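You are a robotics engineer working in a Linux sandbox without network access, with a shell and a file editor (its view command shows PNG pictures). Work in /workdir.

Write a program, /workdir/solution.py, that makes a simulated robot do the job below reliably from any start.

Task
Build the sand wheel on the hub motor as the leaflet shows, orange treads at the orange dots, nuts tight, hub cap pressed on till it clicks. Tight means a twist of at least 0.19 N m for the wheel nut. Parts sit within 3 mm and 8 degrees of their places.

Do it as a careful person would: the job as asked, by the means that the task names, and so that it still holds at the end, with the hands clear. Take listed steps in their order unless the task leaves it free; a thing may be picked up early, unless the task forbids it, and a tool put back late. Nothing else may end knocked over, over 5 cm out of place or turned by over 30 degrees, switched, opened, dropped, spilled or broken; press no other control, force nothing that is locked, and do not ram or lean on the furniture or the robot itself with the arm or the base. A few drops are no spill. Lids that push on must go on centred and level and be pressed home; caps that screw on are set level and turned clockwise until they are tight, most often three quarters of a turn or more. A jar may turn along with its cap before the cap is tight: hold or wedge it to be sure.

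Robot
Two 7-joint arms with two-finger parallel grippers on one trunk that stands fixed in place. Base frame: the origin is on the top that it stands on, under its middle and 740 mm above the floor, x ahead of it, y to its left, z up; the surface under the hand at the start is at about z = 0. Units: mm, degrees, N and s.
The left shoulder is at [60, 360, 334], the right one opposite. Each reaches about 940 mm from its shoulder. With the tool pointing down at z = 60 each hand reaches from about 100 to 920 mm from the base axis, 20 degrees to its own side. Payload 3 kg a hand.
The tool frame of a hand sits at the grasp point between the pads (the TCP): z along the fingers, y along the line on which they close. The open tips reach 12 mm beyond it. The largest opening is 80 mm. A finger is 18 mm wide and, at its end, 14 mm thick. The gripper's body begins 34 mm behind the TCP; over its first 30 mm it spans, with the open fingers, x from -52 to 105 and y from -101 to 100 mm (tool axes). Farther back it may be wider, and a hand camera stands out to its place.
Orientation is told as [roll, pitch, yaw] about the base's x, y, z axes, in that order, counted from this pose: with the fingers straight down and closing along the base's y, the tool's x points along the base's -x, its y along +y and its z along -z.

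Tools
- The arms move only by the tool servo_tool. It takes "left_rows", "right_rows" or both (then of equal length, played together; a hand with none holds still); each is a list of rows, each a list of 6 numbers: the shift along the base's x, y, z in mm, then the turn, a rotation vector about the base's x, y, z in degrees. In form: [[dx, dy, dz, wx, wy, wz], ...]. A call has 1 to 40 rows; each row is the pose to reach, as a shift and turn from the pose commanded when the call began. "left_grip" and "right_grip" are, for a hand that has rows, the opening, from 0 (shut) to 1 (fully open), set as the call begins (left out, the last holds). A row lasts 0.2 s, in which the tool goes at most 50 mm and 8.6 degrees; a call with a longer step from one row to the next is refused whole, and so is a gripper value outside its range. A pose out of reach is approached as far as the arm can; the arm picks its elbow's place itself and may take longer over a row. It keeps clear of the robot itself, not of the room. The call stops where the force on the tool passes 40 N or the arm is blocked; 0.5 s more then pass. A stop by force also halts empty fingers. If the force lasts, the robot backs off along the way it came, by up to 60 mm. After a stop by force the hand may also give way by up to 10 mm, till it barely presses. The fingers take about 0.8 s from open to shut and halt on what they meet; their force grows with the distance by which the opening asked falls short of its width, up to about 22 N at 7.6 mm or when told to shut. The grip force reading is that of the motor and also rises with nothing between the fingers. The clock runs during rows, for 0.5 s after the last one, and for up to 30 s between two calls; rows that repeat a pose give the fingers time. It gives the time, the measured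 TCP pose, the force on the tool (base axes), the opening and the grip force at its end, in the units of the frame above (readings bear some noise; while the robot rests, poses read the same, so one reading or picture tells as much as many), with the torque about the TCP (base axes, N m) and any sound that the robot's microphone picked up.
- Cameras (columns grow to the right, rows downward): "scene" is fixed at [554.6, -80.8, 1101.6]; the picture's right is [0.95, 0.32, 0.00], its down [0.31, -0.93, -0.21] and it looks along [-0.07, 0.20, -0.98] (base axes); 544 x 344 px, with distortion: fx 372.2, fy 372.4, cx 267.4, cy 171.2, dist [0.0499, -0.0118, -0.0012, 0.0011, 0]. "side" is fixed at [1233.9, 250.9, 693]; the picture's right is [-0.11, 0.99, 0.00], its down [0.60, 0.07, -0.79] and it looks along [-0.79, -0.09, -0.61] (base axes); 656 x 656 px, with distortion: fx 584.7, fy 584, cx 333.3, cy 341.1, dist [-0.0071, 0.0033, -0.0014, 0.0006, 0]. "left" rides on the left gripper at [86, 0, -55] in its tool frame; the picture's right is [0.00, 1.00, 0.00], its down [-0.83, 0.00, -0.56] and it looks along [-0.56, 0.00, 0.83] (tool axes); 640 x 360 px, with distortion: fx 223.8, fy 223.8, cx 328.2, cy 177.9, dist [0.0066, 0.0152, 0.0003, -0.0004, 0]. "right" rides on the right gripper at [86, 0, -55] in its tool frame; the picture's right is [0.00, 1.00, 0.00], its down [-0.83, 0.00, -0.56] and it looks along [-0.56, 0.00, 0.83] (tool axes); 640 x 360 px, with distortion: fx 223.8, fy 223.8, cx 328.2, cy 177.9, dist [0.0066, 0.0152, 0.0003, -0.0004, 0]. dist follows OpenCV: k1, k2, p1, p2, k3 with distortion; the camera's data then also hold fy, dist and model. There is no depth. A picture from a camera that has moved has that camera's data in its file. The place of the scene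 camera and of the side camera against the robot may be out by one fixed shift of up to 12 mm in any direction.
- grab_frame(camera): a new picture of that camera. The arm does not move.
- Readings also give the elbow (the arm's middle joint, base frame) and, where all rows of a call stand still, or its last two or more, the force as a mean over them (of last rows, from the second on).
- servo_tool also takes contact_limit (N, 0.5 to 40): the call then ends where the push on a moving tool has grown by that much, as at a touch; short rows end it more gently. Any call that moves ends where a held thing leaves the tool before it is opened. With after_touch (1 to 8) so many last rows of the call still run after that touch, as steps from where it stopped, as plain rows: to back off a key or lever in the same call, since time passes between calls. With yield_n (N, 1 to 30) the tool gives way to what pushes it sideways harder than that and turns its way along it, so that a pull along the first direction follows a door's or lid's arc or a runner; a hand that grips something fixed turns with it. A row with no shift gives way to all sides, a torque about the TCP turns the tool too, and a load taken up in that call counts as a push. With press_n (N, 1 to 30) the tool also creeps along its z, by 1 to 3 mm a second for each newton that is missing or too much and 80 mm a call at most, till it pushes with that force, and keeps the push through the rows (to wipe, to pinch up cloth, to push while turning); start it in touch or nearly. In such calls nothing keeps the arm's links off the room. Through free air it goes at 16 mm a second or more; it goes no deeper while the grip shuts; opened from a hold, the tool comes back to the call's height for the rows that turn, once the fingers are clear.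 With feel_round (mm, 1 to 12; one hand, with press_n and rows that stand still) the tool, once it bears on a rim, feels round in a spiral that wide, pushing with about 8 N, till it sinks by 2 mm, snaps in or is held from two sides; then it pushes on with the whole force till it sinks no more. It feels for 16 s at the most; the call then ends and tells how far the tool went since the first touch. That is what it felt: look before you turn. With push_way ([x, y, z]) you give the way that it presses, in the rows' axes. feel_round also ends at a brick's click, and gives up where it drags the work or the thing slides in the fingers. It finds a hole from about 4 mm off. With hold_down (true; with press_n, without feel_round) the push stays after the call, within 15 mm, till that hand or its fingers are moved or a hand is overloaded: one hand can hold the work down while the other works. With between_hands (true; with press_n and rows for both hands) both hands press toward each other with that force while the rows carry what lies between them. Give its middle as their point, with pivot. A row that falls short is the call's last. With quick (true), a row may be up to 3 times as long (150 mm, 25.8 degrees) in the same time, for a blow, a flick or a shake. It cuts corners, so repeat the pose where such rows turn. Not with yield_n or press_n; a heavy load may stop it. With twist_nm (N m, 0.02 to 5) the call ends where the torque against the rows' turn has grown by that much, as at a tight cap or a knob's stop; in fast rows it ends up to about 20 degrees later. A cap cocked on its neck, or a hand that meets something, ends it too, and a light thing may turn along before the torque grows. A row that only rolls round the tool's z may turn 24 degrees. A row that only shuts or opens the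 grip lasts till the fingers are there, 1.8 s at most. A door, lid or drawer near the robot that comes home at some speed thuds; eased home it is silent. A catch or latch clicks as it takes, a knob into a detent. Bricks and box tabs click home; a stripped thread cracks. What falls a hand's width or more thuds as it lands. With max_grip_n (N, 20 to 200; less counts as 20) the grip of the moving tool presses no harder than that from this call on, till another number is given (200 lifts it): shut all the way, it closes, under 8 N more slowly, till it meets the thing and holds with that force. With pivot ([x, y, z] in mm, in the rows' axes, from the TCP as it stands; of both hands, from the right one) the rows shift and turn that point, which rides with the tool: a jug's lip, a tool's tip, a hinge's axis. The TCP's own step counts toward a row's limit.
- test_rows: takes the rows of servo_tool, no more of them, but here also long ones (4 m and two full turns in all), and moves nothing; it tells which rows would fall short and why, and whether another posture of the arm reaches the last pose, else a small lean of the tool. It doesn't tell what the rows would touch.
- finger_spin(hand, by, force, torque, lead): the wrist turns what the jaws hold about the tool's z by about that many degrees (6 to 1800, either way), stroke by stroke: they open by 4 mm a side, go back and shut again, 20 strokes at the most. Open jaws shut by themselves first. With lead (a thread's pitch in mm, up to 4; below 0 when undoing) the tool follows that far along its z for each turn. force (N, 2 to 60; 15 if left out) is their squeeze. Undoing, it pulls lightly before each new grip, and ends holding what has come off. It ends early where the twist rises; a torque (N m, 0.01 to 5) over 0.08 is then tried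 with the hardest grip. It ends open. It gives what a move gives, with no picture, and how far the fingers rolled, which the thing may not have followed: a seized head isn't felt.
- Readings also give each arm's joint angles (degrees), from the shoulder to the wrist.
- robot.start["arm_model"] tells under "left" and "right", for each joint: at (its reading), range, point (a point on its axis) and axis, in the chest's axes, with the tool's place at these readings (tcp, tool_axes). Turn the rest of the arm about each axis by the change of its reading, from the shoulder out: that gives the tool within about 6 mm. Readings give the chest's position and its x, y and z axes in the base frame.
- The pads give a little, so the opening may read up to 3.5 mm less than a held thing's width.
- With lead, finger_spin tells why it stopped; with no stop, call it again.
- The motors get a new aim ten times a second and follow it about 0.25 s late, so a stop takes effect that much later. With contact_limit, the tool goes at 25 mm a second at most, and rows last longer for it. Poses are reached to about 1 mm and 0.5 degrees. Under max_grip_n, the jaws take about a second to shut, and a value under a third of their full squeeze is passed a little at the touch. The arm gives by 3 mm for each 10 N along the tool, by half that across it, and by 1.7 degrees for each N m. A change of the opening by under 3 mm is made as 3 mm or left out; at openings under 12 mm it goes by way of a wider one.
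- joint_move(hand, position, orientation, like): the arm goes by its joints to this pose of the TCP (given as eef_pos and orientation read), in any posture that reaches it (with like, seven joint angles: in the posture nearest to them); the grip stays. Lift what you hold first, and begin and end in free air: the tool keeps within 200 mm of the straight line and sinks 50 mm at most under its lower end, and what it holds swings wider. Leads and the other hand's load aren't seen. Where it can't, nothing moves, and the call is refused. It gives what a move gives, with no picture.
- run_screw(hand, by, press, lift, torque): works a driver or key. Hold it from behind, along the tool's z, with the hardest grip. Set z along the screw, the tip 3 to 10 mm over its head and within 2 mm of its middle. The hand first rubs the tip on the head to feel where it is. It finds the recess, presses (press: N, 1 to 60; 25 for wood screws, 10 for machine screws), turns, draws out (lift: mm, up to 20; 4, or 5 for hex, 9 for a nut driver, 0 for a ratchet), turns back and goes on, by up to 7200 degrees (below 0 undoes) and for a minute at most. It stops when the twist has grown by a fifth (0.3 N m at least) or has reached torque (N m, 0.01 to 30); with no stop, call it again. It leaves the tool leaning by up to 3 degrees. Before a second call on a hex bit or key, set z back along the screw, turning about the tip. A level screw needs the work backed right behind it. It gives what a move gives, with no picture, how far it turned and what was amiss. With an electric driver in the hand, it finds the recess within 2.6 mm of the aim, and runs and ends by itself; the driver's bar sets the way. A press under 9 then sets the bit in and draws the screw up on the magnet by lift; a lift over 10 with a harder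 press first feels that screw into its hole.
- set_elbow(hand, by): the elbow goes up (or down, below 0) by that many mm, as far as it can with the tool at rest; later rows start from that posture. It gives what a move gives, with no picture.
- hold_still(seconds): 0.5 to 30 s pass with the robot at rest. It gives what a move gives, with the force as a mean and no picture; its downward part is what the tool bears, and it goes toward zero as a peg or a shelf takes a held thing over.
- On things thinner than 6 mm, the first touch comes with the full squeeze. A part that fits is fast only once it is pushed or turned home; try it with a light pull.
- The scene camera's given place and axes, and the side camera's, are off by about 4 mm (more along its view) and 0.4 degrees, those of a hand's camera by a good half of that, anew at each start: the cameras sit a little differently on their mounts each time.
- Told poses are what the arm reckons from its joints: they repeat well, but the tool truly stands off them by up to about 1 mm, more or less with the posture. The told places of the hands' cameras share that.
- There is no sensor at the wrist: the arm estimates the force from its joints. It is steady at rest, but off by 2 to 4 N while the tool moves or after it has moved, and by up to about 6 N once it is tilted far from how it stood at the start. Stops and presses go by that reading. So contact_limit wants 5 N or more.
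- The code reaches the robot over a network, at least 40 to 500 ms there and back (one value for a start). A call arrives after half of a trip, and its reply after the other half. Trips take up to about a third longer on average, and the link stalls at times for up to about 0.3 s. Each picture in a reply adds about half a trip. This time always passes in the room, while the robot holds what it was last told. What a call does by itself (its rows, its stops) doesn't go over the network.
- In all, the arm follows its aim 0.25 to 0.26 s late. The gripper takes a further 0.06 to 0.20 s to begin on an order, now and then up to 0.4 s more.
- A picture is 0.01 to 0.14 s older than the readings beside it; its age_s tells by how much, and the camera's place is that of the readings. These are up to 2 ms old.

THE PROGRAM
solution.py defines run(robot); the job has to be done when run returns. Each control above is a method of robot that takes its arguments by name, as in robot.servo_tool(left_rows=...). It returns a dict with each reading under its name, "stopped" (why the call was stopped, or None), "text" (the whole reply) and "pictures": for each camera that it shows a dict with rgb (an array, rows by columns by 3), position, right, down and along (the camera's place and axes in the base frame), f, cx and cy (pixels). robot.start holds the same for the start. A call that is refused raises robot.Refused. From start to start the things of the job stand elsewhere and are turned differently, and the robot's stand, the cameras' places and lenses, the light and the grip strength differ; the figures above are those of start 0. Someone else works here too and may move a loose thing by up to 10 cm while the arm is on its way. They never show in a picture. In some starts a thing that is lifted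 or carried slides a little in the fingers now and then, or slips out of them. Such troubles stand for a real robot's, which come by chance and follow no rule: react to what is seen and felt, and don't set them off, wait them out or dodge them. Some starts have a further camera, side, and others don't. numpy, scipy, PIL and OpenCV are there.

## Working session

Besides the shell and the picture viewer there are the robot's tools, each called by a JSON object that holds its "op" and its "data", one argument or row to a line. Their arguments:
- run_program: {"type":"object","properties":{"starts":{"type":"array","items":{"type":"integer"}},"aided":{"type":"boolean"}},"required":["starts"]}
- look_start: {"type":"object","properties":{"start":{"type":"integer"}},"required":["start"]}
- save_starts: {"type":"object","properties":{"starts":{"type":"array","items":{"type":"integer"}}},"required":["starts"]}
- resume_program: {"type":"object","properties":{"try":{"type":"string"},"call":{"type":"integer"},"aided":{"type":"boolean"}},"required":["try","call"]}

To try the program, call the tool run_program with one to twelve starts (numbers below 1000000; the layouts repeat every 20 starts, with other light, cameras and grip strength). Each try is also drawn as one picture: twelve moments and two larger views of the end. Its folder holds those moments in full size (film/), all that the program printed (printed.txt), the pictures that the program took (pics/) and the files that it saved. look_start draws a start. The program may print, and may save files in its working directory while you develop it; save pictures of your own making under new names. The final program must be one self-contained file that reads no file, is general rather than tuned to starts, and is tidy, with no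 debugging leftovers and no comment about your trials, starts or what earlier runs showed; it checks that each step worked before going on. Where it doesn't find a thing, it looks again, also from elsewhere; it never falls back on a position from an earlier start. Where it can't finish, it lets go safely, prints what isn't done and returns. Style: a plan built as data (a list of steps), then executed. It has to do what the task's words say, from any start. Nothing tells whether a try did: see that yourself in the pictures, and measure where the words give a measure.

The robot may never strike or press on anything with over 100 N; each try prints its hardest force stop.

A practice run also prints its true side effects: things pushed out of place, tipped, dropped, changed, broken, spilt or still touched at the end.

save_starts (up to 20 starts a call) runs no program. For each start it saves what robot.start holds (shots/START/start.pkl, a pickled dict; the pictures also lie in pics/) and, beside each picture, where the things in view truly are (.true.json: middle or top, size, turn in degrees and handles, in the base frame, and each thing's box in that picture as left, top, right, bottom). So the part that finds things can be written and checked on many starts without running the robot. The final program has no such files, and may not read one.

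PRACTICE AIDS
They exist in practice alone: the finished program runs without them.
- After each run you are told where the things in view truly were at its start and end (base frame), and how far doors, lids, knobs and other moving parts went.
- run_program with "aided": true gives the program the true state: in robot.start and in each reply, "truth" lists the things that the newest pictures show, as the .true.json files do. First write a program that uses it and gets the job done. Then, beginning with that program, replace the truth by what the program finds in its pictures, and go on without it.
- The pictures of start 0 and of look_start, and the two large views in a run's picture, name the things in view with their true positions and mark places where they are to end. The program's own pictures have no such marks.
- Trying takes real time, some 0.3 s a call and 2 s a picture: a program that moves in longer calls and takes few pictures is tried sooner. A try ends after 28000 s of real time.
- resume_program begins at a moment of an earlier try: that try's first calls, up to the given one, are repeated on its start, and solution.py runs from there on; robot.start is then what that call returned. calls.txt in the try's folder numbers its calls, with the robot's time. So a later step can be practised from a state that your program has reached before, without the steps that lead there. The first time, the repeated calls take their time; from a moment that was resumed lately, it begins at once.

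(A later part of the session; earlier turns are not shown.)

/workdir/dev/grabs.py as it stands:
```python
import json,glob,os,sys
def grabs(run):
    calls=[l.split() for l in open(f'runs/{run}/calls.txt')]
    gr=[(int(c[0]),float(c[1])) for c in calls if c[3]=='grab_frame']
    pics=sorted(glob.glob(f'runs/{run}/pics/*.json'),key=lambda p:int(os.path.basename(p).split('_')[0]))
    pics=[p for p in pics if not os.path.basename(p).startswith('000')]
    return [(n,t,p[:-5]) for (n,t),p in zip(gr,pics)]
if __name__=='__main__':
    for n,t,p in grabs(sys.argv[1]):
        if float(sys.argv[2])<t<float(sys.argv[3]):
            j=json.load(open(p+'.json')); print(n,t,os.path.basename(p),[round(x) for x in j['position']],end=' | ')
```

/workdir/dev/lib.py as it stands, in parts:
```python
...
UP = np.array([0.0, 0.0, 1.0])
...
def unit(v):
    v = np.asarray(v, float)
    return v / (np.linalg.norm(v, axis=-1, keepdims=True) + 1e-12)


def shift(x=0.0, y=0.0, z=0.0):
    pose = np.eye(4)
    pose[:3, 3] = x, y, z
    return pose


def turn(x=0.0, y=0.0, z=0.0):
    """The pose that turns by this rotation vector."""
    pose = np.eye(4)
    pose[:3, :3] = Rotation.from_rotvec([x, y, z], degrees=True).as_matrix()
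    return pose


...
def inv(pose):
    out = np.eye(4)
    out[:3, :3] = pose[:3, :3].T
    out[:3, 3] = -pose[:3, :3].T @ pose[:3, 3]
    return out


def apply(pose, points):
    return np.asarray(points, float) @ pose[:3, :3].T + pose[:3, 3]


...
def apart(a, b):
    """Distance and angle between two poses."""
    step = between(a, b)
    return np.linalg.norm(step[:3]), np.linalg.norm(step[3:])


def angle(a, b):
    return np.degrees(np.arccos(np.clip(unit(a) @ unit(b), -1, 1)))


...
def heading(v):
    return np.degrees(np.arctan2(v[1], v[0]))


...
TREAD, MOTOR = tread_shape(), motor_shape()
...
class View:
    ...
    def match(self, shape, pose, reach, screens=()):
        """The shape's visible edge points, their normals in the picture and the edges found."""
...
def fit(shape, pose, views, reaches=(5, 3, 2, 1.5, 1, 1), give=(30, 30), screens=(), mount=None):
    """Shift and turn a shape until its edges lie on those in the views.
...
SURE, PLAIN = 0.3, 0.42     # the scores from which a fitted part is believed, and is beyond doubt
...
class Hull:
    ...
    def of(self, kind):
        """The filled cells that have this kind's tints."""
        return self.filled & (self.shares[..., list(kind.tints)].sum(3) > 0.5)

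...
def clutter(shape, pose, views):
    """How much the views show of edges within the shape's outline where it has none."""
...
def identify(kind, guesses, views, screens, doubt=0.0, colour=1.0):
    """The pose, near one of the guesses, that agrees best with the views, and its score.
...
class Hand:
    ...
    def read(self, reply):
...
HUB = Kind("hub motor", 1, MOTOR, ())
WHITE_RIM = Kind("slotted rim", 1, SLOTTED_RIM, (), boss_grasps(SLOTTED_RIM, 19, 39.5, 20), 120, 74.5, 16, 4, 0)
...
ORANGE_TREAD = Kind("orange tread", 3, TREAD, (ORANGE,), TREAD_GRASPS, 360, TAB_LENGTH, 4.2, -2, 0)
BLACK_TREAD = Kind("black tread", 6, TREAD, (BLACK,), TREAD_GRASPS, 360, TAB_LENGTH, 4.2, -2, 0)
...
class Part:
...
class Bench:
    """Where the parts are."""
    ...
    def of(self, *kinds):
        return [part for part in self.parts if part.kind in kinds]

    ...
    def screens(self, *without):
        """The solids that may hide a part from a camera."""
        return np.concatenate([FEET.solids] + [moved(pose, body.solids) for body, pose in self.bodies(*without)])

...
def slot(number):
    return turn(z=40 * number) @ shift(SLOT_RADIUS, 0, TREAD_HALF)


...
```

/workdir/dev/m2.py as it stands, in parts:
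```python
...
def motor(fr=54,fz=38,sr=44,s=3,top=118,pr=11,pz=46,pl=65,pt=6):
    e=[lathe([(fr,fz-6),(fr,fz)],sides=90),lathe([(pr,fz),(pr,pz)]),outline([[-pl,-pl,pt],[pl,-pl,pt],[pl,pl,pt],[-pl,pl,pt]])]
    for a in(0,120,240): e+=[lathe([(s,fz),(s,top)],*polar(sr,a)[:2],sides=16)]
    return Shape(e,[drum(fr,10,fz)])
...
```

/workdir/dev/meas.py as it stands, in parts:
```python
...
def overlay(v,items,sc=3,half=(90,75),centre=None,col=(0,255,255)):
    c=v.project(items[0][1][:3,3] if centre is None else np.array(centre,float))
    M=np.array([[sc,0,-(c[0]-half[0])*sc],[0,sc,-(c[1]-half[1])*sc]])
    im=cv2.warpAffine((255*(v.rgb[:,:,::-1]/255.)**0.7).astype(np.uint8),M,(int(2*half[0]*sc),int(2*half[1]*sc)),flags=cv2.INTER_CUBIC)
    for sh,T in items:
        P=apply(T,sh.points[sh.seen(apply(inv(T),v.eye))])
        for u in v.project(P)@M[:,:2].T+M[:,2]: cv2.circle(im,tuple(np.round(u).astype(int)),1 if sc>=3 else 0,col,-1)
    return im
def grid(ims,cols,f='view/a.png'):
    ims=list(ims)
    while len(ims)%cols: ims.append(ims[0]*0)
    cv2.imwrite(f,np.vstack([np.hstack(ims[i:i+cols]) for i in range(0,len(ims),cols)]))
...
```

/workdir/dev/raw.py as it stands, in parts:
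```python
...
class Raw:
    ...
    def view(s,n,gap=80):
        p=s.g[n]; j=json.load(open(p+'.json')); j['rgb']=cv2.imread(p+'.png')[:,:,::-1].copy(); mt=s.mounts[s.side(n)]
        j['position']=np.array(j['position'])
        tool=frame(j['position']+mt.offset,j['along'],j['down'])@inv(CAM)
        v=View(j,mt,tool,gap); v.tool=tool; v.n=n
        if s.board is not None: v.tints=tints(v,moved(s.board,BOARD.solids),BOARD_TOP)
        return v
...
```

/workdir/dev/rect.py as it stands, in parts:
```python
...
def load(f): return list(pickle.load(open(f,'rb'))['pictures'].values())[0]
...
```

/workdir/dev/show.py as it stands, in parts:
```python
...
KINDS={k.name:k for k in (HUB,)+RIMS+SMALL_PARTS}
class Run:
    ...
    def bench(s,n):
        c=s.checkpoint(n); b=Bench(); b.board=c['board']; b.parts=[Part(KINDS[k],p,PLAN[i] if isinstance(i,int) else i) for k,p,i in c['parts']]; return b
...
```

View /workdir/view/a.png

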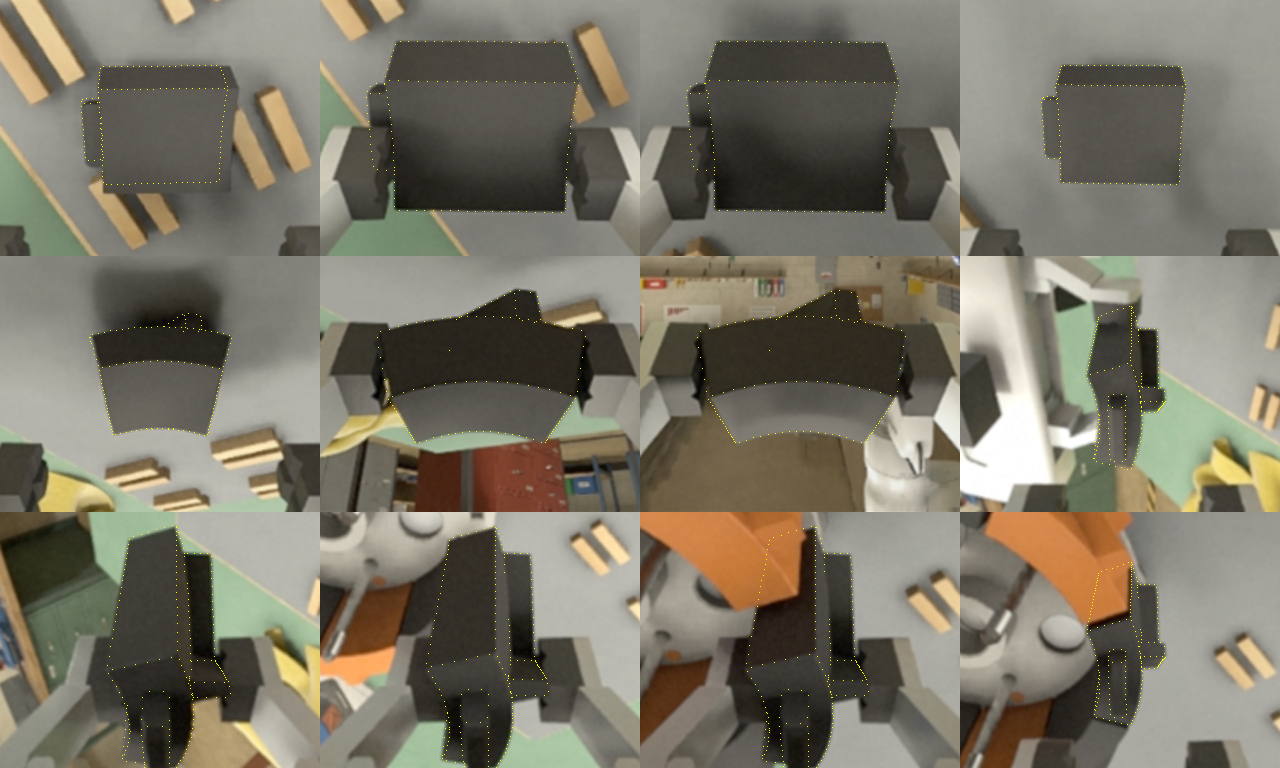

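```bash
cd /workdir
cat > dev/flip1.py <<'EOF'
import sys; runs=sys.argv[2:]; out=sys.argv[1]; sys.argv=['x']; exec(open('/workdir/dev/show.py').read())
cv2.setNumThreads(1)
rows=[]
for run in runs:
    R=Run(run)
    for n,k,before,pose,score in R.fits:
        if n<=0 or 'tread' not in k or n not in R.meta or score<SURE: continue
        v=R.view(n); kind=KINDS[k]; m=R.meta[n]
        held=np.linalg.norm(pose[:3,3]-m['tool'][:3,3])<35 or pose[2,3]>140
        T=[t for t in (v.truth or []) if t['name']==k]
        if not T: continue
        d=[min(np.linalg.norm(apply(p,[3.6,0,-3.85])-t['centre']) for t in T) for p in (pose,pose@turn(x=180))]
        b=R.bench(n); ps=b.of(kind)
        own=[p for p in ps if np.linalg.norm(p.place-pose[:3,3])<25]
        scr=b.screens(*own); col=0.0 if held else 0.35
        a,sa=identify(kind,[pose],[v],scr,0,col); f,sf=identify(kind,[a@turn(x=180)],[v],scr,0,col)
        rows.append(dict(run=run,n=n,k=k,held=held,d=d,sa=sa,sf=sf,ca=clutter(TREAD,a,[v]),cf=clutter(TREAD,f,[v]),score=score,moved=apart(f,a@turn(x=180)),z=pose[2,3]))
pickle.dump(rows,open(out,'wb'))
EOF
time (python3 dev/flip1.py /tmp/fa.pkl $(ls runs | grep ^028) & python3 dev/flip1.py /tmp/fb.pkl $(ls runs | grep ^031); wait)
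python3 - <<'EOF'
import pickle,numpy as np
rows=pickle.load(open('/tmp/fa.pkl','rb'))+pickle.load(open('/tmp/fb.pkl','rb'))
print(len(rows))
for k in('black','orange'):
  for held in(True,False):
    r=[x for x in rows if k in x['k'] and x['held']==held and x['d'][0]<x['d'][1]]
    for nm,m in(('score',np.array([x['sa']-x['sf'] for x in r])),('w/clutter',np.array([x['sa']-x['sf']-x['ca']+x['cf'] for x in r]))):
        print(k,held,len(r),nm,np.percentile(m,[0,0.5,1,2,5,10,25,50,90]).round(3))
print('believed wrong way:')
for x in rows:
    if x['d'][0]>=x['d'][1]: print(x['run'],x['n'],x['k'],x['held'],np.round(x['d'],1),round(x['sa'],2),round(x['sf'],2),round(x['ca']-x['cf'],3))
print('right but flip scores better:')
for x in rows:
    if x['d'][0]<x['d'][1] and x['sa']-x['sf']-x['ca']+x['cf']<-0.008: print(x['run'],x['n'],x['k'],x['held'],np.round(x['d'],1),round(x['score'],2),round(x['sa'],2),round(x['sf'],2),round(x['ca']-x['cf'],3),np.round(x['moved'],1))
EOF
```

```text
1530
black True 755 score [-0.071 -0.045 -0.041 -0.033 -0.019  0.004  0.086  0.107  0.142]
black True 755 w/clutter [-0.073 -0.037 -0.034 -0.029 -0.017  0.009  0.095  0.117  0.158]
black False 371 score [-0.048 -0.034 -0.026 -0.02  -0.002  0.039  0.087  0.12   0.163]
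black False 371 w/clutter [-0.046 -0.026 -0.016 -0.003  0.016  0.046  0.093  0.135  0.191]
orange True 251 score [-0.048 -0.042 -0.027 -0.014  0.004  0.042  0.074  0.109  0.197]
orange True 251 w/clutter [-0.046 -0.042 -0.027 -0.016  0.005  0.047  0.082  0.117  0.233]
orange False 149 score [0.039 0.05  0.059 0.067 0.072 0.087 0.113 0.136 0.203]
orange False 149 w/clutter [0.048 0.058 0.067 0.073 0.08  0.098 0.121 0.147 0.259]
believed wrong way:
031_start88 166 orange tread False [12.1  4.9] 0.42 0.36 0.007
031_start88 169 orange tread False [9.4 2.9] 0.48 0.56 0.009
031_start88 172 orange tread False [8.2 1. ] 0.52 0.59 -0.001
031_start88 187 orange tread False [6.  4.7] 0.39 0.37 -0.005
right but flip scores better:
028_start66 281 black tread True [1.  6.9] 0.4 0.4 0.43 0.001 [0.2 0.2]
028_start66 281 black tread True [1.  6.9] 0.4 0.4 0.43 0.001 [0.2 0.2]
028_start66 287 black tread True [0.7 7.5] 0.51 0.51 0.54 -0.004 [0.2 0.2]
028_start67 299 black tread False [1.1 7.4] 0.49 0.49 0.54 -0.001 [0.3 1.2]
028_start67 305 black tread True [0.6 8.3] 0.52 0.52 0.55 -0.002 [0.2 0.1]
028_start67 309 black tread True [0.8 7.8] 0.5 0.5 0.54 -0.007 [0.9 0.4]
028_start67 363 black tread True [0.7 8.2] 0.52 0.52 0.53 0.001 [0.4 0.3]
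028_start71 350 black tread True [0.8 7.6] 0.49 0.49 0.53 -0.016 [0.1 0.3]
028_start74 86 black tread True [1.2 8.6] 0.48 0.48 0.5 0.005 [0.1 0.4]
028_start74 89 black tread True [1.3 7.5] 0.52 0.51 0.53 0.002 [0.1 0.1]
028_start74 184 orange tread True [1.1 8. ] 0.51 0.51 0.52 -0.003 [0.5 0.3]
028_start74 188 orange tread True [0.6 7.2] 0.5 0.49 0.53 -0.001 [0.  0.1]
028_start74 304 black tread True [1.  6.8] 0.49 0.5 0.54 -0.006 [0.4 0.2]
028_start74 401 black tread True [0.7 7.8] 0.52 0.52 0.54 0.0 [0.1 0.1]
028_start74 416 black tread True [1.  8.5] 0.49 0.49 0.5 0.002 [0.1 0.3]
028_start74 421 black tread True [0.2 7.8] 0.43 0.42 0.44 0.002 [0.1 0.4]
028_start75 333 black tread True [0.6 8.1] 0.52 0.52 0.54 0.001 [0.  0.1]
028_start76 380 black tread True [0.6 7.7] 0.52 0.52 0.55 0.002 [0.1 0. ]
028_start76 384 black tread True [2.1 8.8] 0.51 0.51 0.52 -0.002 [0.1 0.1]
028_start77 327 black tread True [1.8 9.4] 0.41 0.4 0.42 0.005 [1.  3.8]
028_start77 331 black tread True [1.4 7.6] 0.47 0.35 0.42 0.002 [0.9 3.3]
028_start78 315 black tread True [1.1 7.1] 0.49 0.49 0.53 -0.014 [0.5 1. ]
028_start78 360 black tread True [1.5 8.7] 0.5 0.5 0.52 -0.004 [0.3 0.1]
028_start78 365 black tread True [1.6 6.5] 0.48 0.48 0.5 -0.005 [0.5 0.4]
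028_start78 428 black tread True [1.2 6.8] 0.48 0.57 0.59 -0.007 [0.  0.1]
028_start78 433 black tread True [1.3 7. ] 0.51 0.51 0.54 -0.008 [0.4 0.1]
028_start79 150 orange tread True [0.5 7.6] 0.52 0.52 0.54 0.001 [0. 0.]
028_start79 379 black tread True [0.3 7.6] 0.44 0.44 0.45 0.001 [0.1 0.3]
028_start79 382 black tread True [0.6 7.4] 0.54 0.55 0.59 0.0 [0.1 0.1]
028_start79 402 black tread True [0.9 7.1] 0.49 0.48 0.52 -0.003 [0.4 0.4]
028_start79 470 black tread True [0.6 7.4] 0.54 0.54 0.56 0.004 [0.1 0. ]
028_start79 474 black tread True [3.1 4.6] 0.38 0.38 0.39 -0.003 [0.2 0.6]
028_start79 474 black tread True [0.6 7.5] 0.49 0.49 0.54 -0.004 [0.1 0. ]
031_start85 336 black tread True [0.4 8.1] 0.46 0.46 0.48 -0.007 [0.5 0.3]
031_start87 300 black tread False [1.6 6.8] 0.49 0.5 0.53 -0.005 [0.6 0.3]
031_start87 306 black tread True [0.7 7.1] 0.51 0.51 0.54 -0.0 [0.2 0.1]
031_start87 310 black tread True [1.  6.8] 0.5 0.5 0.54 -0.009 [0.3 0.2]
031_start87 351 black tread True [0.2 7.8] 0.53 0.53 0.55 0.001 [0.  0.2]
031_start87 354 black tread True [0.8 8.1] 0.51 0.51 0.53 -0.001 [0.  0.2]
031_start87 364 black tread False [0.5 7.2] 0.52 0.51 0.54 -0.007 [0.3 0.5]
031_start87 370 black tread True [0.4 7.6] 0.49 0.49 0.5 -0.004 [0.2 0.2]
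031_start88 403 black tread True [1.  8.1] 0.49 0.49 0.52 -0.0 [0.2 0.2]
031_start89 129 orange tread True [0.6 7.4] 0.54 0.53 0.54 0.006 [0.3 0.9]
031_start91 344 black tread False [1.2 6.7] 0.52 0.53 0.56 -0.008 [0.5 0.9]
031_start91 350 black tread True [0.5 7.4] 0.53 0.53 0.55 -0.002 [0.2 0.1]
031_start91 354 black tread True [0.9 7. ] 0.5 0.5 0.53 -0.009 [0.6 0.3]
031_start94 86 black tread True [0.2 7.7] 0.46 0.46 0.48 0.004 [0.2 0.5]
031_start94 89 black tread True [0.7 7.6] 0.53 0.53 0.55 0.003 [0.  0.1]
031_start94 185 orange tread True [0.3 7.7] 0.52 0.52 0.56 0.001 [0.1 0.2]
031_start94 190 orange tread True [0.7 7. ] 0.51 0.5 0.55 -0.002 [0.  0.2]
031_start94 304 black tread True [0.4 7.3] 0.49 0.48 0.52 -0.007 [0.6 0.3]
031_start94 397 black tread True [0.6 8.2] 0.56 0.56 0.57 0.001 [0.1 0.1]
031_start94 400 black tread True [0.8 7.3] 0.5 0.5 0.51 0.001 [0.  0.1]
031_start96 155 orange tread True [0.4 7.5] 0.5 0.5 0.52 -0.001 [0.1 0. ]
031_start96 159 orange tread True [1.1 8.7] 0.42 0.42 0.44 -0.003 [0.1 0.1]
031_start96 350 black tread True [0.9 7.9] 0.49 0.5 0.56 0.002 [0.  0.2]
031_start96 354 black tread True [0.5 8.1] 0.5 0.5 0.53 -0.001 [0.  0.2]
031_start98 288 black tread False [0.5 7.4] 0.48 0.48 0.51 -0.003 [0.2 0.1]
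031_start98 294 black tread True [0.5 8.1] 0.48 0.48 0.51 -0.0 [0.2 0.1]
031_start98 299 black tread True [0.7 7.3] 0.47 0.47 0.5 -0.008 [0.4 0.2]
031_start98 355 black tread True [0.7 7.3] 0.49 0.49 0.52 -0.01 [0.4 0.2]
031_start98 415 black tread True [0.7 7.6] 0.5 0.5 0.54 -0.012 [0.4 0.2]
031_start99 385 black tread True [1.1 6.6] 0.51 0.51 0.55 -0.006 [0.4 0.2]
031_start99 423 black tread True [1.  7.7] 0.57 0.57 0.58 0.0 [0. 0.]
031_start99 442 black tread True [1.5 6.3] 0.49 0.49 0.54 -0.007 [1.3 0.6]
real	2m28.030s
user	4m45.773s
sys	0m0.973s
```

```bash
cd /workdir && for r in runs/028_* runs/031_*; do awk '/put the outer rim on/{f=1} /set nut 1/{f=0} f&&/let go at|stopped|trouble/{print}' $r/log.txt | sed "s/^/${r##*/} /" | cut -c1-130; done; for r in runs/028_* runs/031_*; do awk '/put the outer rim on/{f=1} /set nut 1/{f=0} f&&/see/{l=$0} END{print l}' $r/log.txt | cut -c1-150; done
```

```text
028_start63  429   707    let go at [ 0.3 -0.4 -0.8  0.1 -0.  -0. ] F [-1.1, 0.3, 2.6]
028_start64  412   693    let go at [ 0.8 -0.1 -1.3 -0.  -0.3  0.2] F [-3.1, -0.6, 2.5]
028_start66  385   654    let go at [ 0.2 -0.3 -0.5 -0.1 -0.1  0.1] F [-2.3, -1.5, 2.2]
028_start67  497   814    let go at [ 0.2 -0.6 -0.1  0.  -0.1 -0.2] F [-1.7, 2.5, 4.4]
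028_start71  416   628    let go at [ 0.5 -0.4  0.   0.1  0.   0.3] F [-0.6, 2.5, 4.0]
028_start73  448   723    let go at [ 0.2  0.  -0.7 -0.3 -0.1 -0.1] F [2.5, -2.4, 0.7]
028_start74  477   808    let go at [-0.1 -0.4 -0.2  0.  -0.1 -0.3] F [0.0, -0.2, -2.4]
028_start75  487   837    let go at [ 0.2 -0.5 -0.2 -0.2  0.1  0.3] F [-1.4, 0.5, 3.9]
028_start76  442   664    let go at [-0.5 -0.  -1.1 -0.1 -0.5  0.2] F [-0.7, 0.6, 4.6]
028_start77  397   730    STOP servo_tool stopped in row 11 (left hand): the force on the tool passed its limit at 40 N (the readi
028_start77  409   751    let go at [ 0.3 -0.5 -0.8  0.  -0.1 -0.3] F [0.9, -1.7, 2.5]
028_start78  490   782    let go at [ 0.2 -0.2  0.3 -0.  -0.2 -0.2] F [0.7, 0.0, -2.8]
028_start79  585   895    let go at [ 0.4  0.  -0.3 -0.1 -0.   0.2] F [2.6, -0.7, -2.5]
031_start83  452   795    let go at [-0.3  0.4 -0.9  0.   0.1  0. ] F [-0.2, -1.4, 1.6]
031_start84  467   857    let go at [ 0.7 -0.3  0.  -0.2  0.1 -0.2] F [-0.7, -0.5, 3.8]
031_start85  397   782    let go at [ 0.4 -0.1 -0.1 -0.3  0.  -0.1] F [-1.9, 0.6, 5.2]
031_start87  491   806    let go at [ 0.3  0.3 -0.7 -0.  -0.2 -0.1] F [-1.6, -1.0, -0.8]
031_start88  466   738    let go at [ 0.2 -0.4 -0.   0.  -0.  -0.1] F [0.4, -0.7, -1.6]
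031_start89  468   893    let go at [ 0.7  0.1 -0.7  0.2  0.1 -0.1] F [-0.2, 2.5, -0.3]
031_start91  410   732    let go at [ 0.2 -0.6 -0.1  0.2 -0.3  0.3] F [1.6, 1.3, -4.7]
031_start94  485   806    let go at [ 0.4 -0.1 -0.3  0.2 -0.   0.1] F [0.5, 0.6, -2.4]
031_start96  412   708    let go at [-0.4 -0.4  0.2  0.1 -0.   0.3] F [-0.3, -0.5, -3.4]
031_start97  371   726    let go at [ 0.5 -0.  -0.2 -0.  -0.1 -0.1] F [-2.0, 1.7, 6.4]
031_start98  471   736    let go at [ 0.4 -0.4 -0.8 -0.   0.   0.1] F [-2.7, 1.9, 3.0]
031_start99  507   823    let go at [ 0.1 -0.4 -0.4 -0.1  0.   0.2] F [0.1, -1.0, -1.9]
 432   711    see l  outer rim 0.56 n1 d[ 0.2  0.2 -1.  -0.3 -0.  -0.2] terr [-0.   0.3 -0.9] tilt 0/0
 415   697    see l  outer rim 0.55 n1 d[ 0.9  0.4 -1.  -0.1 -0.3 -0.1] terr [ 0.1  0.3 -1.1] tilt 0/0
 388   658    see l  outer rim 0.56 n1 d[ 0.5 -0.6 -0.8 -0.4 -0.  -0.2] terr [ 0.3 -0.5 -0.9] tilt 0/0
 500   818    see l  outer rim 0.60 n1 d[ 1.  -0.8 -0.9 -0.2  0.  -0. ] terr [ 0.9  0.8 -0.8] tilt 0/0
 419   632    see l  outer rim 0.53 n1 d[-0.1 -0.7 -0.7 -0.5  0.   0.3] terr [ 0.2 -0.6 -0.4] tilt 1/0
 451   727    see l  outer rim 0.53 n1 d[ 0.1  0.3 -1.1 -0.2  0.1 -0.4] terr [ 0.1 -0.5 -1.3] tilt 0/0
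 480   812    see l  outer rim 0.56 n1 d[ 0.6 -0.2 -0.6 -0.2 -0.5 -0.1] terr [ 0.8 -0.1  0.4] tilt 1/0
 490   841    see l  outer rim 0.56 n1 d[ 0.1 -0.  -0.4 -0.3 -0.5  0.3] terr [ 0.2  0.6 -0.5] tilt 1/0
 445   667    see l  outer rim 0.55 n1 d[-0.4  0.1 -0.8 -0.1 -0.4  0.2] terr [-0.3  0.6 -0.7] tilt 0/0
 412   754    see l  outer rim 0.51 n1 d[ 0.2 -0.3 -0.9 -0.  -0.1 -0.7] terr [ 0.4 -0.3 -0.6] tilt 0/0
 493   785    see l  outer rim 0.57 n1 d[ 0.9 -0.6 -0.6 -0.3 -0.3 -0.2] terr [ 0.5 -0.2 -0.9] tilt 0/0
 588   898    see l  outer rim 0.55 n1 d[ 0.9  0.  -1.  -0.3 -0.4 -0.5] terr [-0.1  0.2 -0.8] tilt 1/0
 455   799    see l  outer rim 0.55 n1 d[-0.6  0.6 -1.  -0.1 -0.2  0.1] terr [-0.7 -0.3 -0.5] tilt 0/0
 470   861    see l  outer rim 0.51 n1 d[ 0.1 -0.1 -1.  -0.1  0.6 -0.5] terr [-0.4 -0.7 -0.5] tilt 1/0
 400   786    see l  outer rim 0.58 n1 d[ 0.4  0.1 -0.7 -0.   0.7 -0.2] terr [ 0.5  0.1 -0.5] tilt 1/0
 494   809    see l  outer rim 0.55 n1 d[-0.   0.1 -0.7 -0.2 -0.1 -0.1] terr [-0.1  0.2 -0.6] tilt 0/0
 469   741    see l  outer rim 0.56 n1 d[-0.2 -0.3 -0.8 -0.3 -0.2  0. ] terr [-0.1  0.1 -0.5] tilt 0/0
 471   897    see l  outer rim 0.61 n1 d[ 0.5 -0.5 -0.8 -0.4 -0.1 -0.1] terr [-0.2 -0.2 -0.5] tilt 0/0
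 413   736    see l  outer rim 0.54 n1 d[ 1.  -0.4 -0.4 -0.  -0.3  0.1] terr [ 0.  -0.4 -0.1] tilt 0/0
 488   810    see l  outer rim 0.51 n1 d[ 0.5 -0.6 -0.8 -0.4 -0.  -0. ] terr [-0.8 -0.3 -0.6] tilt 0/0
 415   711    see l  outer rim 0.52 n1 d[-0.2 -0.6 -0.9 -0.2 -0.2 -0.2] terr [-0.4 -0.5 -0.6] tilt 0/0
 374   730    see l  outer rim 0.55 n1 d[ 0.2 -0.5 -0.9 -0.4 -0.2 -0.1] terr [-0.4 -1.  -0.6] tilt 0/0
 474   740    see l  outer rim 0.52 n1 d[ 0.3 -0.7 -0.8 -0.1  0.3 -0. ] terr [-0.5 -0.3 -0.7] tilt 0/0
 510   827    see l  outer rim 0.58 n1 d[-0.2 -0.6 -1.  -0.4 -0.2  0.1] terr [-0.6  0.7 -0.7] tilt 0/0
```

```bash
cd /workdir && cat > /tmp/x2.py <<'EOF'
import sys; sys.argv=['x']; exec(open('/workdir/dev/show.py').read())
rows=pickle.load(open('/tmp/fa.pkl','rb'))+pickle.load(open('/tmp/fb.pkl','rb'))
Rs={}
for x in rows:
    R=Rs.get(x['run']) or Rs.setdefault(x['run'],Run(x['run'])); m=R.meta[x['n']]
    pose=[p for n,k,b,p,s in R.fits if n==x['n'] and s==x['score']][0]
    eye=np.array(m['pic']['position']); x['eye']=unit(apply(inv(pose),eye)); x['m']=x['sa']-x['sf']-x['ca']+x['cf']
    hub=R.bench(x['n']).of(HUB)[0].place
    x['atseat']=angle(pose[:3,2],UP)<10 and np.linalg.norm((pose[:3,3]-hub)[:2])<90 and pose[2,3]>80
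    x['pose']=pose
ok=[x for x in rows if x['d'][0]<x['d'][1]]
for nm,r in(('seat held',[x for x in ok if x['atseat'] and x['held']]),('seat released',[x for x in ok if x['atseat'] and not x['held']])):
    print(nm,len(r),np.percentile([x['m'] for x in r],[0,0.5,1,2,5,50]).round(3),np.percentile([x['sa']-x['sf'] for x in r],[0,0.5,1,2,5,50]).round(3))
for lo in np.arange(-1,1,0.25):
    r=[x for x in ok if lo<=x['eye'][2]<lo+.25]
    if r: print('eye z',lo,len(r),np.percentile([x['m'] for x in r],[0,1,5,50]).round(3))
for lo in np.arange(-1,1,0.25):
    r=[x for x in ok if lo<=x['eye'][0]<lo+.25]
    if r: print('eye x',lo,len(r),np.percentile([x['m'] for x in r],[0,1,5,50]).round(3))
bad=sorted(ok,key=lambda x:x['m'])[:60:5]; ims=[]
for x in bad:
    v=Rs[x['run']].view(x['n'],False); print(x['run'],x['n'],x['eye'].round(2),round(x['m'],3))
    ims.append(overlay(v,[(TREAD,x['pose']@turn(x=180))],1.6,(100,80),x['pose'][:3,3]))
grid(ims,4); pickle.dump(rows,open('/tmp/frows.pkl','wb'))
EOF
python3 /tmp/x2.py
```

```text
seat held 503 [0.03 0.04 0.04 0.06 0.07 0.12] [0.02 0.03 0.03 0.05 0.06 0.11]
seat released 216 [0.05 0.06 0.06 0.07 0.09 0.14] [0.04 0.06 0.06 0.07 0.07 0.13]
eye z -1.0 161 [-0.07 -0.05 -0.04  0.01]
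eye z -0.75 31 [-0.   -0.    0.01  0.08]
eye z -0.5 2 [0.03 0.03 0.04 0.11]
eye z -0.25 70 [-0.04 -0.03 -0.02  0.07]
eye z 0.0 18 [0.01 0.02 0.03 0.19]
eye z 0.25 57 [-0.07 -0.04  0.01  0.11]
eye z 0.5 713 [-0.01  0.04  0.07  0.12]
eye z 0.75 474 [0.06 0.07 0.09 0.14]
eye x -1.0 133 [-0.07 -0.02  0.    0.07]
eye x -0.75 221 [-0.05 -0.03 -0.02  0.11]
eye x -0.5 91 [-0.07 -0.05 -0.04 -0.  ]
eye x -0.25 77 [-0.02  0.04  0.08  0.13]
eye x 0.0 757 [0.01 0.06 0.08 0.12]
eye x 0.25 36 [0.06 0.07 0.1  0.16]
eye x 0.5 91 [0.04 0.08 0.13 0.23]
eye x 0.75 120 [0.06 0.13 0.16 0.22]
028_start77 331 [-0.95  0.    0.32] -0.073
028_start79 474 [-0.47  0.01 -0.88] -0.043
028_start79 382 [-0.61  0.79 -0.03] -0.035
028_start78 315 [-0.26  0.01 -0.97] -0.032
031_start87 306 [-0.29  0.   -0.96] -0.029
031_start87 364 [-0.55 -0.02 -0.83] -0.025
028_start71 350 [-0.28  0.03 -0.96] -0.024
028_start78 433 [-0.27  0.   -0.96] -0.022
028_start74 401 [-0.59 -0.81 -0.03] -0.02
028_start78 428 [-0.27 -0.   -0.96] -0.018
028_start67 363 [-0.56  0.82 -0.04] -0.014
028_start75 333 [-0.57  0.82 -0.03] -0.012
```

View /workdir/view/a.png

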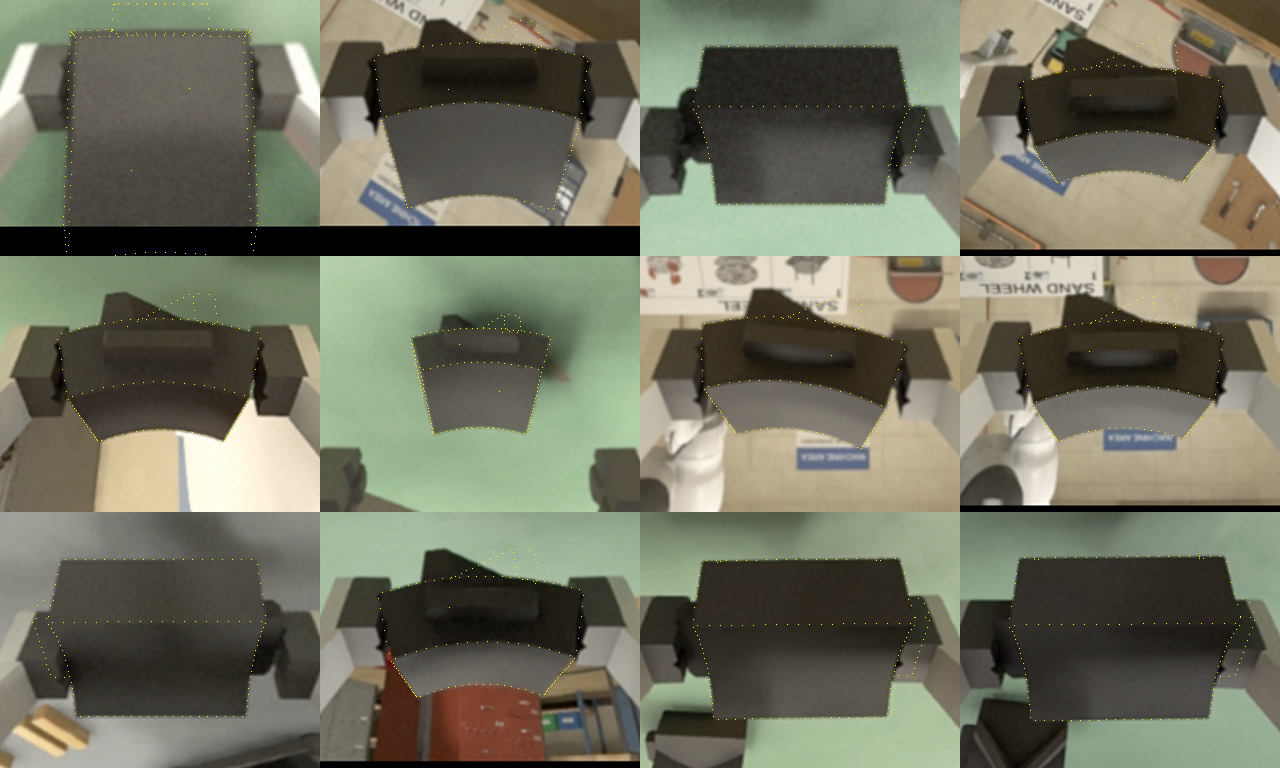

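```bash
cd /workdir && cat > dev/flip2.py <<'EOF'
import sys; half=int(sys.argv[1]); sys.argv=['x']; exec(open('/workdir/dev/show.py').read())
cv2.setNumThreads(1)
rows=pickle.load(open('/tmp/frows.pkl','rb')); runs=sorted({x['run'] for x in rows})[half::2]; out=[]
def ev(pose,v,scr):
    _,_,o,p=v.match(TREAD,pose,1.0,scr); return p*np.exp(-0.5*(o/0.8)**2)
for run in runs:
    R=Run(run)
    for x in rows:
        if x['run']!=run or x['d'][0]>=x['d'][1]: continue
        v=R.view(x['n'],False); b=R.bench(x['n']); pose=x['pose']
        scr=b.screens(*[p for p in b.of(KINDS[x['k']]) if np.linalg.norm(p.place-pose[:3,3])<25])
        a=fit(TREAD,pose,[v],(1.5,1,1),(2,2),scr)[0]; f=fit(TREAD,a@turn(x=180),[v],(1.5,1,1),(2,2),scr)[0]
        out.append({**x,'ea':ev(a,v,scr),'ef':ev(f,v,scr),'eg':ev(a@turn(x=180),v,scr),'eh':ev(f@turn(x=180),v,scr)})
pickle.dump(out,open(f'/tmp/g{half}.pkl','wb'))
EOF
time (python3 dev/flip2.py 0 & python3 dev/flip2.py 1; wait)
cat > /tmp/x3.py <<'EOF'
import pickle,numpy as np
rows=pickle.load(open('/tmp/g0.pkl','rb'))+pickle.load(open('/tmp/g1.pkl','rb'))
for pw in(1,2):
 for c in(0,0.05,0.1,0.15,0.2,0.25,0.3):
  for nm,A,B in(('refit','ea','ef'),('same-from-wrong','eh','ef')):
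    m=np.array([(x[A]**pw-c).sum()-(x[B]**pw-c).sum() for x in rows]); t=np.array([x['eye'][2]<-0.5 for x in rows])
    print(pw,c,nm,'all',np.percentile(m,[0,0.3,1,3,10,50]).round(1),(m<0).sum(),'tab end',np.percentile(m[t],[0,1,3,10,50]).round(1))
EOF
python3 /tmp/x3.py
```

```text
1 0 refit all [-10.3  -6.1  -4.   -0.7   2.6   8.3] 54 tab end [-0.7  1.8  3.1  6.7 16.9]
1 0 same-from-wrong all [-9.4 -5.8 -3.6 -1.   1.6  7.3] 73 tab end [-1.5  1.5  3.   6.5 16.7]
1 0.05 refit all [-8.9 -5.  -2.7  0.8  3.8  9.5] 40 tab end [-1.1  1.4  2.5  5.9 15.4]
1 0.05 same-from-wrong all [-8.1 -4.4 -2.3  0.3  3.   8.6] 41 tab end [-2.1  1.2  2.4  5.7 15.1]
1 0.1 refit all [-7.6 -4.3 -1.4  1.6  5.1 10.6] 28 tab end [-1.5  0.9  2.   5.1 14.3]
1 0.1 same-from-wrong all [-6.7 -3.  -1.1  1.3  4.2  9.9] 28 tab end [-2.6  0.6  1.8  4.8 13.7]
1 0.15 refit all [-6.2 -3.2 -0.9  2.   6.2 11.8] 21 tab end [-1.9  0.2  1.3  4.  12.5]
1 0.15 same-from-wrong all [-5.4 -2.9 -0.2  1.8  5.5 10.9] 22 tab end [-3.2 -0.2  1.1  3.8 12.2]
1 0.2 refit all [-4.9 -2.6 -0.6  1.9  6.8 13.1] 19 tab end [-2.3 -0.1  0.6  3.  11. ]
1 0.2 same-from-wrong all [-4.5 -2.6 -0.3  2.   6.2 12.2] 19 tab end [-3.7 -1.   0.4  2.8 10.4]
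1 0.25 refit all [-3.7 -2.6 -0.3  1.6  6.7 14.5] 21 tab end [-2.7 -0.8 -0.1  2.5  9.2]
1 0.25 same-from-wrong all [-4.3 -2.2 -0.5  1.6  6.3 13.5] 25 tab end [-4.3 -1.8 -0.3  1.9  8.6]
1 0.3 refit all [-3.5 -2.1 -0.9  1.3  6.5 15.9] 27 tab end [-3.1 -1.7 -0.5  1.3  7.5]
1 0.3 same-from-wrong all [-4.8 -2.  -1.   1.1  5.9 14.8] 29 tab end [-4.8 -2.6 -1.2  0.6  7. ]
2 0 refit all [-6.9 -3.9 -1.4  1.   3.8  9.1] 32 tab end [-1.8 -0.   1.1  3.2 10.4]
2 0 same-from-wrong all [-5.7 -3.4 -1.3  0.8  3.   8. ] 31 tab end [-3.   0.1  1.1  3.3 10. ]
2 0.05 refit all [-5.7 -3.2 -1.   1.3  4.7 10.2] 21 tab end [-2.4 -0.5  0.6  2.3  9.2]
2 0.05 same-from-wrong all [-5.  -3.1 -0.5  1.1  4.1  9.2] 23 tab end [-3.6 -0.5  0.6  2.3  8.2]
2 0.1 refit all [-4.4 -2.9 -0.4  1.1  5.  11.4] 21 tab end [-2.9 -1.2  0.   1.3  7.7]
2 0.1 same-from-wrong all [-4.5 -2.3 -0.6  1.2  4.4 10.5] 25 tab end [-4.1 -1.3 -0.1  1.4  6.4]
2 0.15 refit all [-3.5 -2.6 -0.6  0.7  5.1 12.9] 30 tab end [-3.5 -1.8 -0.8  0.5  6. ]
2 0.15 same-from-wrong all [-4.7 -2.1 -0.7  0.6  4.2 11.8] 30 tab end [-4.7 -2.  -0.8  0.2  4.6]
2 0.2 refit all [-4.  -2.5 -1.5 -0.1  5.  14.2] 49 tab end [-4.  -2.8 -1.9 -0.7  4.4]
2 0.2 same-from-wrong all [-5.2 -2.9 -1.5 -0.4  4.3 13.1] 61 tab end [-5.2 -3.2 -2.1 -1.1  3.8]
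2 0.25 refit all [-5.5 -3.5 -2.6 -0.9  4.5 15.8] 79 tab end [-5.5 -4.1 -3.1 -2.3  3.4]
2 0.25 same-from-wrong all [-5.8 -3.6 -3.  -1.5  4.2 14.4] 90 tab end [-5.8 -4.4 -3.5 -2.7  2.4]
2 0.3 refit all [-7.5 -5.  -4.2 -1.9  4.6 17.3] 103 tab end [-7.5 -5.4 -5.  -3.9  2.2]
2 0.3 same-from-wrong all [-6.3 -5.5 -4.8 -2.8  4.1 15.9] 104 tab end [-6.3 -6.1 -5.4 -4.5  1. ]
real	0m51.577s
user	1m37.751s
sys	0m0.662s
```

```bash
cd /workdir && cat > /tmp/x4.py <<'EOF'
exec(open('/workdir/dev/raw.py').read())
cv2.setNumThreads(1)
def support(pose,views,scr):
    return sum((p*np.exp(-0.5*(o/0.8)**2)-0.2).sum() for _,_,o,p in (v.match(TREAD,pose,1.0,scr) for v in views))
def lead(pose,views,scr):
    a=fit(TREAD,pose,views,(3,2,1.5,1,1),(4,6),scr)[0]; f=fit(TREAD,a@turn(x=180),views,(1.5,1,1),(2,2),scr)[0]
    return support(a,views,scr)-support(f,views,scr),[round(support(a,[v],scr)-support(f,[v],scr),1) for v in views]
R=Raw('048_start134'); rim=R.motor@shift(z=8)
b=Bench(); b.board=R.board; b.parts=[Part(HUB,R.motor,'fixed'),Part(WHITE_RIM,rim,'x')]+[Part(BLACK_TREAD if n%3 else ORANGE_TREAD,rim@slot(n),'x') for n in range(9)]
for ns in((549,552,555,558),(540,543,546)):
  views=[R.view(n) for n in ns]
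  for p in b.parts[2:]: l=lead(p.pose,views,b.screens(p)); print(p.kind.name,round(heading(p.pose[:3,0])),round(l[0],1),l[1])
p=b.parts[-1]
for n,gap,dz in((536,36,0),(530,26,15),(527,26,66)): print(n,lead(shift(z=dz)@(shift(3,3) if n==527 else shift(1,1))@p.pose,[R.view(n,gap)],b.screens(p)))
EOF
python3 /tmp/x4.py; for r in runs/028_* runs/031_*; do awk '/put the slotted rim/{f=1} /put an orange/{f=0} f&&/see/{l=$0} END{print l}' $r/log.txt | cut -c21-80; done | paste - -; python3 dev/grabs.py 048_start139 1050 1750
```

```text
orange tread 90 56.4 [np.float64(24.6), np.float64(14.7), np.float64(3.1), np.float64(14.0)]
black tread 130 49.3 [np.float64(10.1), np.float64(12.6), np.float64(16.2), np.float64(10.3)]
black tread 170 48.6 [np.float64(11.0), np.float64(18.7), np.float64(12.1), np.float64(6.8)]
orange tread -150 44.4 [np.float64(14.0), np.float64(11.9), np.float64(5.5), np.float64(13.0)]
black tread -110 39.9 [np.float64(5.8), np.float64(4.8), np.float64(18.4), np.float64(10.9)]
black tread -70 41.9 [np.float64(12.0), np.float64(12.1), np.float64(16.0), np.float64(1.8)]
orange tread -30 51.0 [np.float64(14.1), np.float64(11.4), np.float64(9.4), np.float64(16.1)]
black tread 10 56.9 [np.float64(11.1), np.float64(11.9), np.float64(11.4), np.float64(22.6)]
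black tread 50 -72.6 [np.float64(-8.6), np.float64(-28.2), np.float64(-16.8), np.float64(-19.0)]
orange tread 90 50.0 [np.float64(27.2), np.float64(27.0), np.float64(-4.2)]
black tread 130 35.9 [np.float64(11.2), np.float64(17.2), np.float64(7.5)]
black tread 170 34.1 [np.float64(7.2), np.float64(22.4), np.float64(4.5)]
orange tread -150 16.0 [np.float64(6.5), np.float64(9.5), np.float64(0.0)]
black tread -110 20.1 [np.float64(2.6), np.float64(17.6), np.float64(0.0)]
black tread -70 15.1 [np.float64(3.2), np.float64(12.7), np.float64(-0.8)]
orange tread -30 35.0 [np.float64(11.7), np.float64(10.6), np.float64(12.7)]
black tread 10 52.2 [np.float64(29.4), np.float64(10.7), np.float64(12.1)]
black tread 50 -61.7 [np.float64(-14.6), np.float64(-28.4), np.float64(-18.7)]
536 (np.float64(-16.699958428619837), [np.float64(-16.7)])
530 (np.float64(-16.398340971440504), [np.float64(-16.4)])
527 (np.float64(-16.874563162574475), [np.float64(-16.9)])
 slotted rim 0.62 n1 d[-0.6 -0.2 -1.  -0.1 -0.1  0. ] terr [	 slotted rim 0.64 n1 d[-0.   0.4 -1.3 -0.4 -0.   0. ] terr [
 slotted rim 0.64 n1 d[-0.2  0.3 -1.1 -0.5 -0.1  0.1] terr [	 slotted rim 0.69 n1 d[-0.  -0.1 -1.3 -0.3 -0.   0. ] terr [
 slotted rim 0.64 n1 d[ 0.2  0.6 -0.8  0.2 -0.3  0.1] terr [	 slotted rim 0.62 n1 d[ 0.6  0.5 -1.2 -0.3  0.   0.1] terr [
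 slotted rim 0.64 n1 d[ 0.4 -0.2 -1.1 -0.2 -0.4 -0.3] terr [	 slotted rim 0.67 n1 d[ 0.7  0.6 -1.   0.2 -0.1 -0.3] terr [
 slotted rim 0.66 n1 d[-0.   0.3 -0.7  0.4 -0.3  0.1] terr [	 slotted rim 0.64 n1 d[-0.4  0.8 -1.1  0.  -0.2 -0.1] terr [
 slotted rim 0.64 n1 d[ 0.   0.4 -0.8 -0.1 -0.2 -0.2] terr [	 slotted rim 0.65 n1 d[-0.5  0.4 -1.  -0.4 -0.  -0.1] terr [
 slotted rim 0.66 n1 d[-0.1  0.1 -1.2  0.2 -0.1  0.2] terr [	 slotted rim 0.62 n1 d[ 0.  -0.  -0.9 -0.4 -0.   0.1] terr [
 slotted rim 0.62 n1 d[ 0.1  0.2 -0.8 -0.2 -0.2  0.1] terr [	 slotted rim 0.63 n1 d[-0.4 -0.1 -1.2 -0.2 -0.2  0.1] terr [
 slotted rim 0.67 n1 d[-0.3 -0.3 -0.9  0.2 -0.1 -0.1] terr [	 slotted rim 0.68 n1 d[ 0.8 -0.2 -1.3 -0.1 -0.3  0.1] terr [
 slotted rim 0.69 n1 d[ 0.4 -0.4 -1.   0.4  0.1  0. ] terr [	 slotted rim 0.65 n1 d[ 0.4 -0.3 -0.5 -0.2 -0.2  0. ] terr [
 slotted rim 0.64 n1 d[ 0.2  0.  -0.7  0.3  0.   0.1] terr [	 slotted rim 0.66 n1 d[ 0.   0.4 -1.1  0.3 -0.3  0.1] terr [
 slotted rim 0.66 n1 d[ 0.3 -0.  -0.8  0.1 -0.1 -0.1] terr [	 slotted rim 0.65 n1 d[-0.1  0.5 -0.9 -0.4 -0.   0. ] terr [
533 1067.5 585_left [402, -14, 235] | 541 1124.7 594_left [403, -14, 235] | 551 1175.7 605_right [714, -108, 235] | 554 1178.1 608_right [693, 7, 234] | 557 1179.7 611_right [597, 44, 249] | 560 1181.4 614_right [457, 54, 249] | 563 1183.0 617_right [348, 58, 249] | 566 1184.9 620_right [246, 10, 235] | 569 1187.9 623_right [219, -103, 249] | 574 1195.8 628_left [361, 229, 261] | 577 1198.3 631_left [417, 232, 254] | 580 1200.1 634_left [557, 232, 254] | 583 1201.8 637_left [676, 242, 255] | 586 1203.7 640_left [784, 247, 248] | 589 1207.0 643_left [690, 170, 219] | 594 1237.0 648_right [210, 115, 110] | 602 1249.0 657_right [208, 137, 125] | 610 1260.1 665_right [207, 156, 118] | 616 1268.9 671_right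 [207, 158, 115] | 619 1270.5 674_right [282, 177, 94] | 625 1278.4 680_right [286, 173, 117] | 628 1282.0 683_right [293, 161, 126] | 634 1290.8 689_right [291, 162, 122] | 639 1296.7 694_right [656, 11, 190] | 643 1301.7 698_left [620, 170, 353] | 650 1312.1 706_right [641, -69, 114] | 656 1321.4 712_right [632, -75, 128] | 659 1325.0 715_right [636, -71, 132] | 669 1343.9 725_left [634, -75, 127] | 675 1352.7 731_left [634, -68, 126] | 680 1360.5 736_left [641, 228, 181] | 684 1365.3 740_left [593, 217, 234] | 688 1373.7 745_left [637, 108, 324] | 691 1383.7 748_left [692, 218, 205] | 695 1388.3 752_right [614, -15, 272] | 702 1398.6 759_left [772, -45, 152] | 709 1410.0 766_left [751, -32, 182] | 713 1414.8 770_left [796, 111, 206] | 716 1416.8 773_left [720, 67, 244] | 719 1419.4 776_left [590, 56, 206] | 722 1421.9 779_left [646, -62, 244] | 725 1423.9 782_left [645, -150, 207] | 728 1431.9 785_left [795, -62, 244] | 731 1447.8 789_left [648, 28, 151] | 737 1456.9 795_left [648, 28, 146] | 743 1463.7 801_left [637, 192, 128] | 748 1470.4 806_right [554, -3, 204] | 759 1485.7 817_right [556, 54, 205] | 765 1491.6 823_right [417, -27, 238] | 768 1494.5 826_right [417, -27, 217] | 774 1502.7 832_right [415, -24, 259] | 779 1510.3 837_left [364, 52, 235] | 787 1565.6 846_left [365, 53, 235] | 795 1621.6 854_left [365, 52, 236] | 803 1688.8 863_left [366, 52, 236] | 
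```

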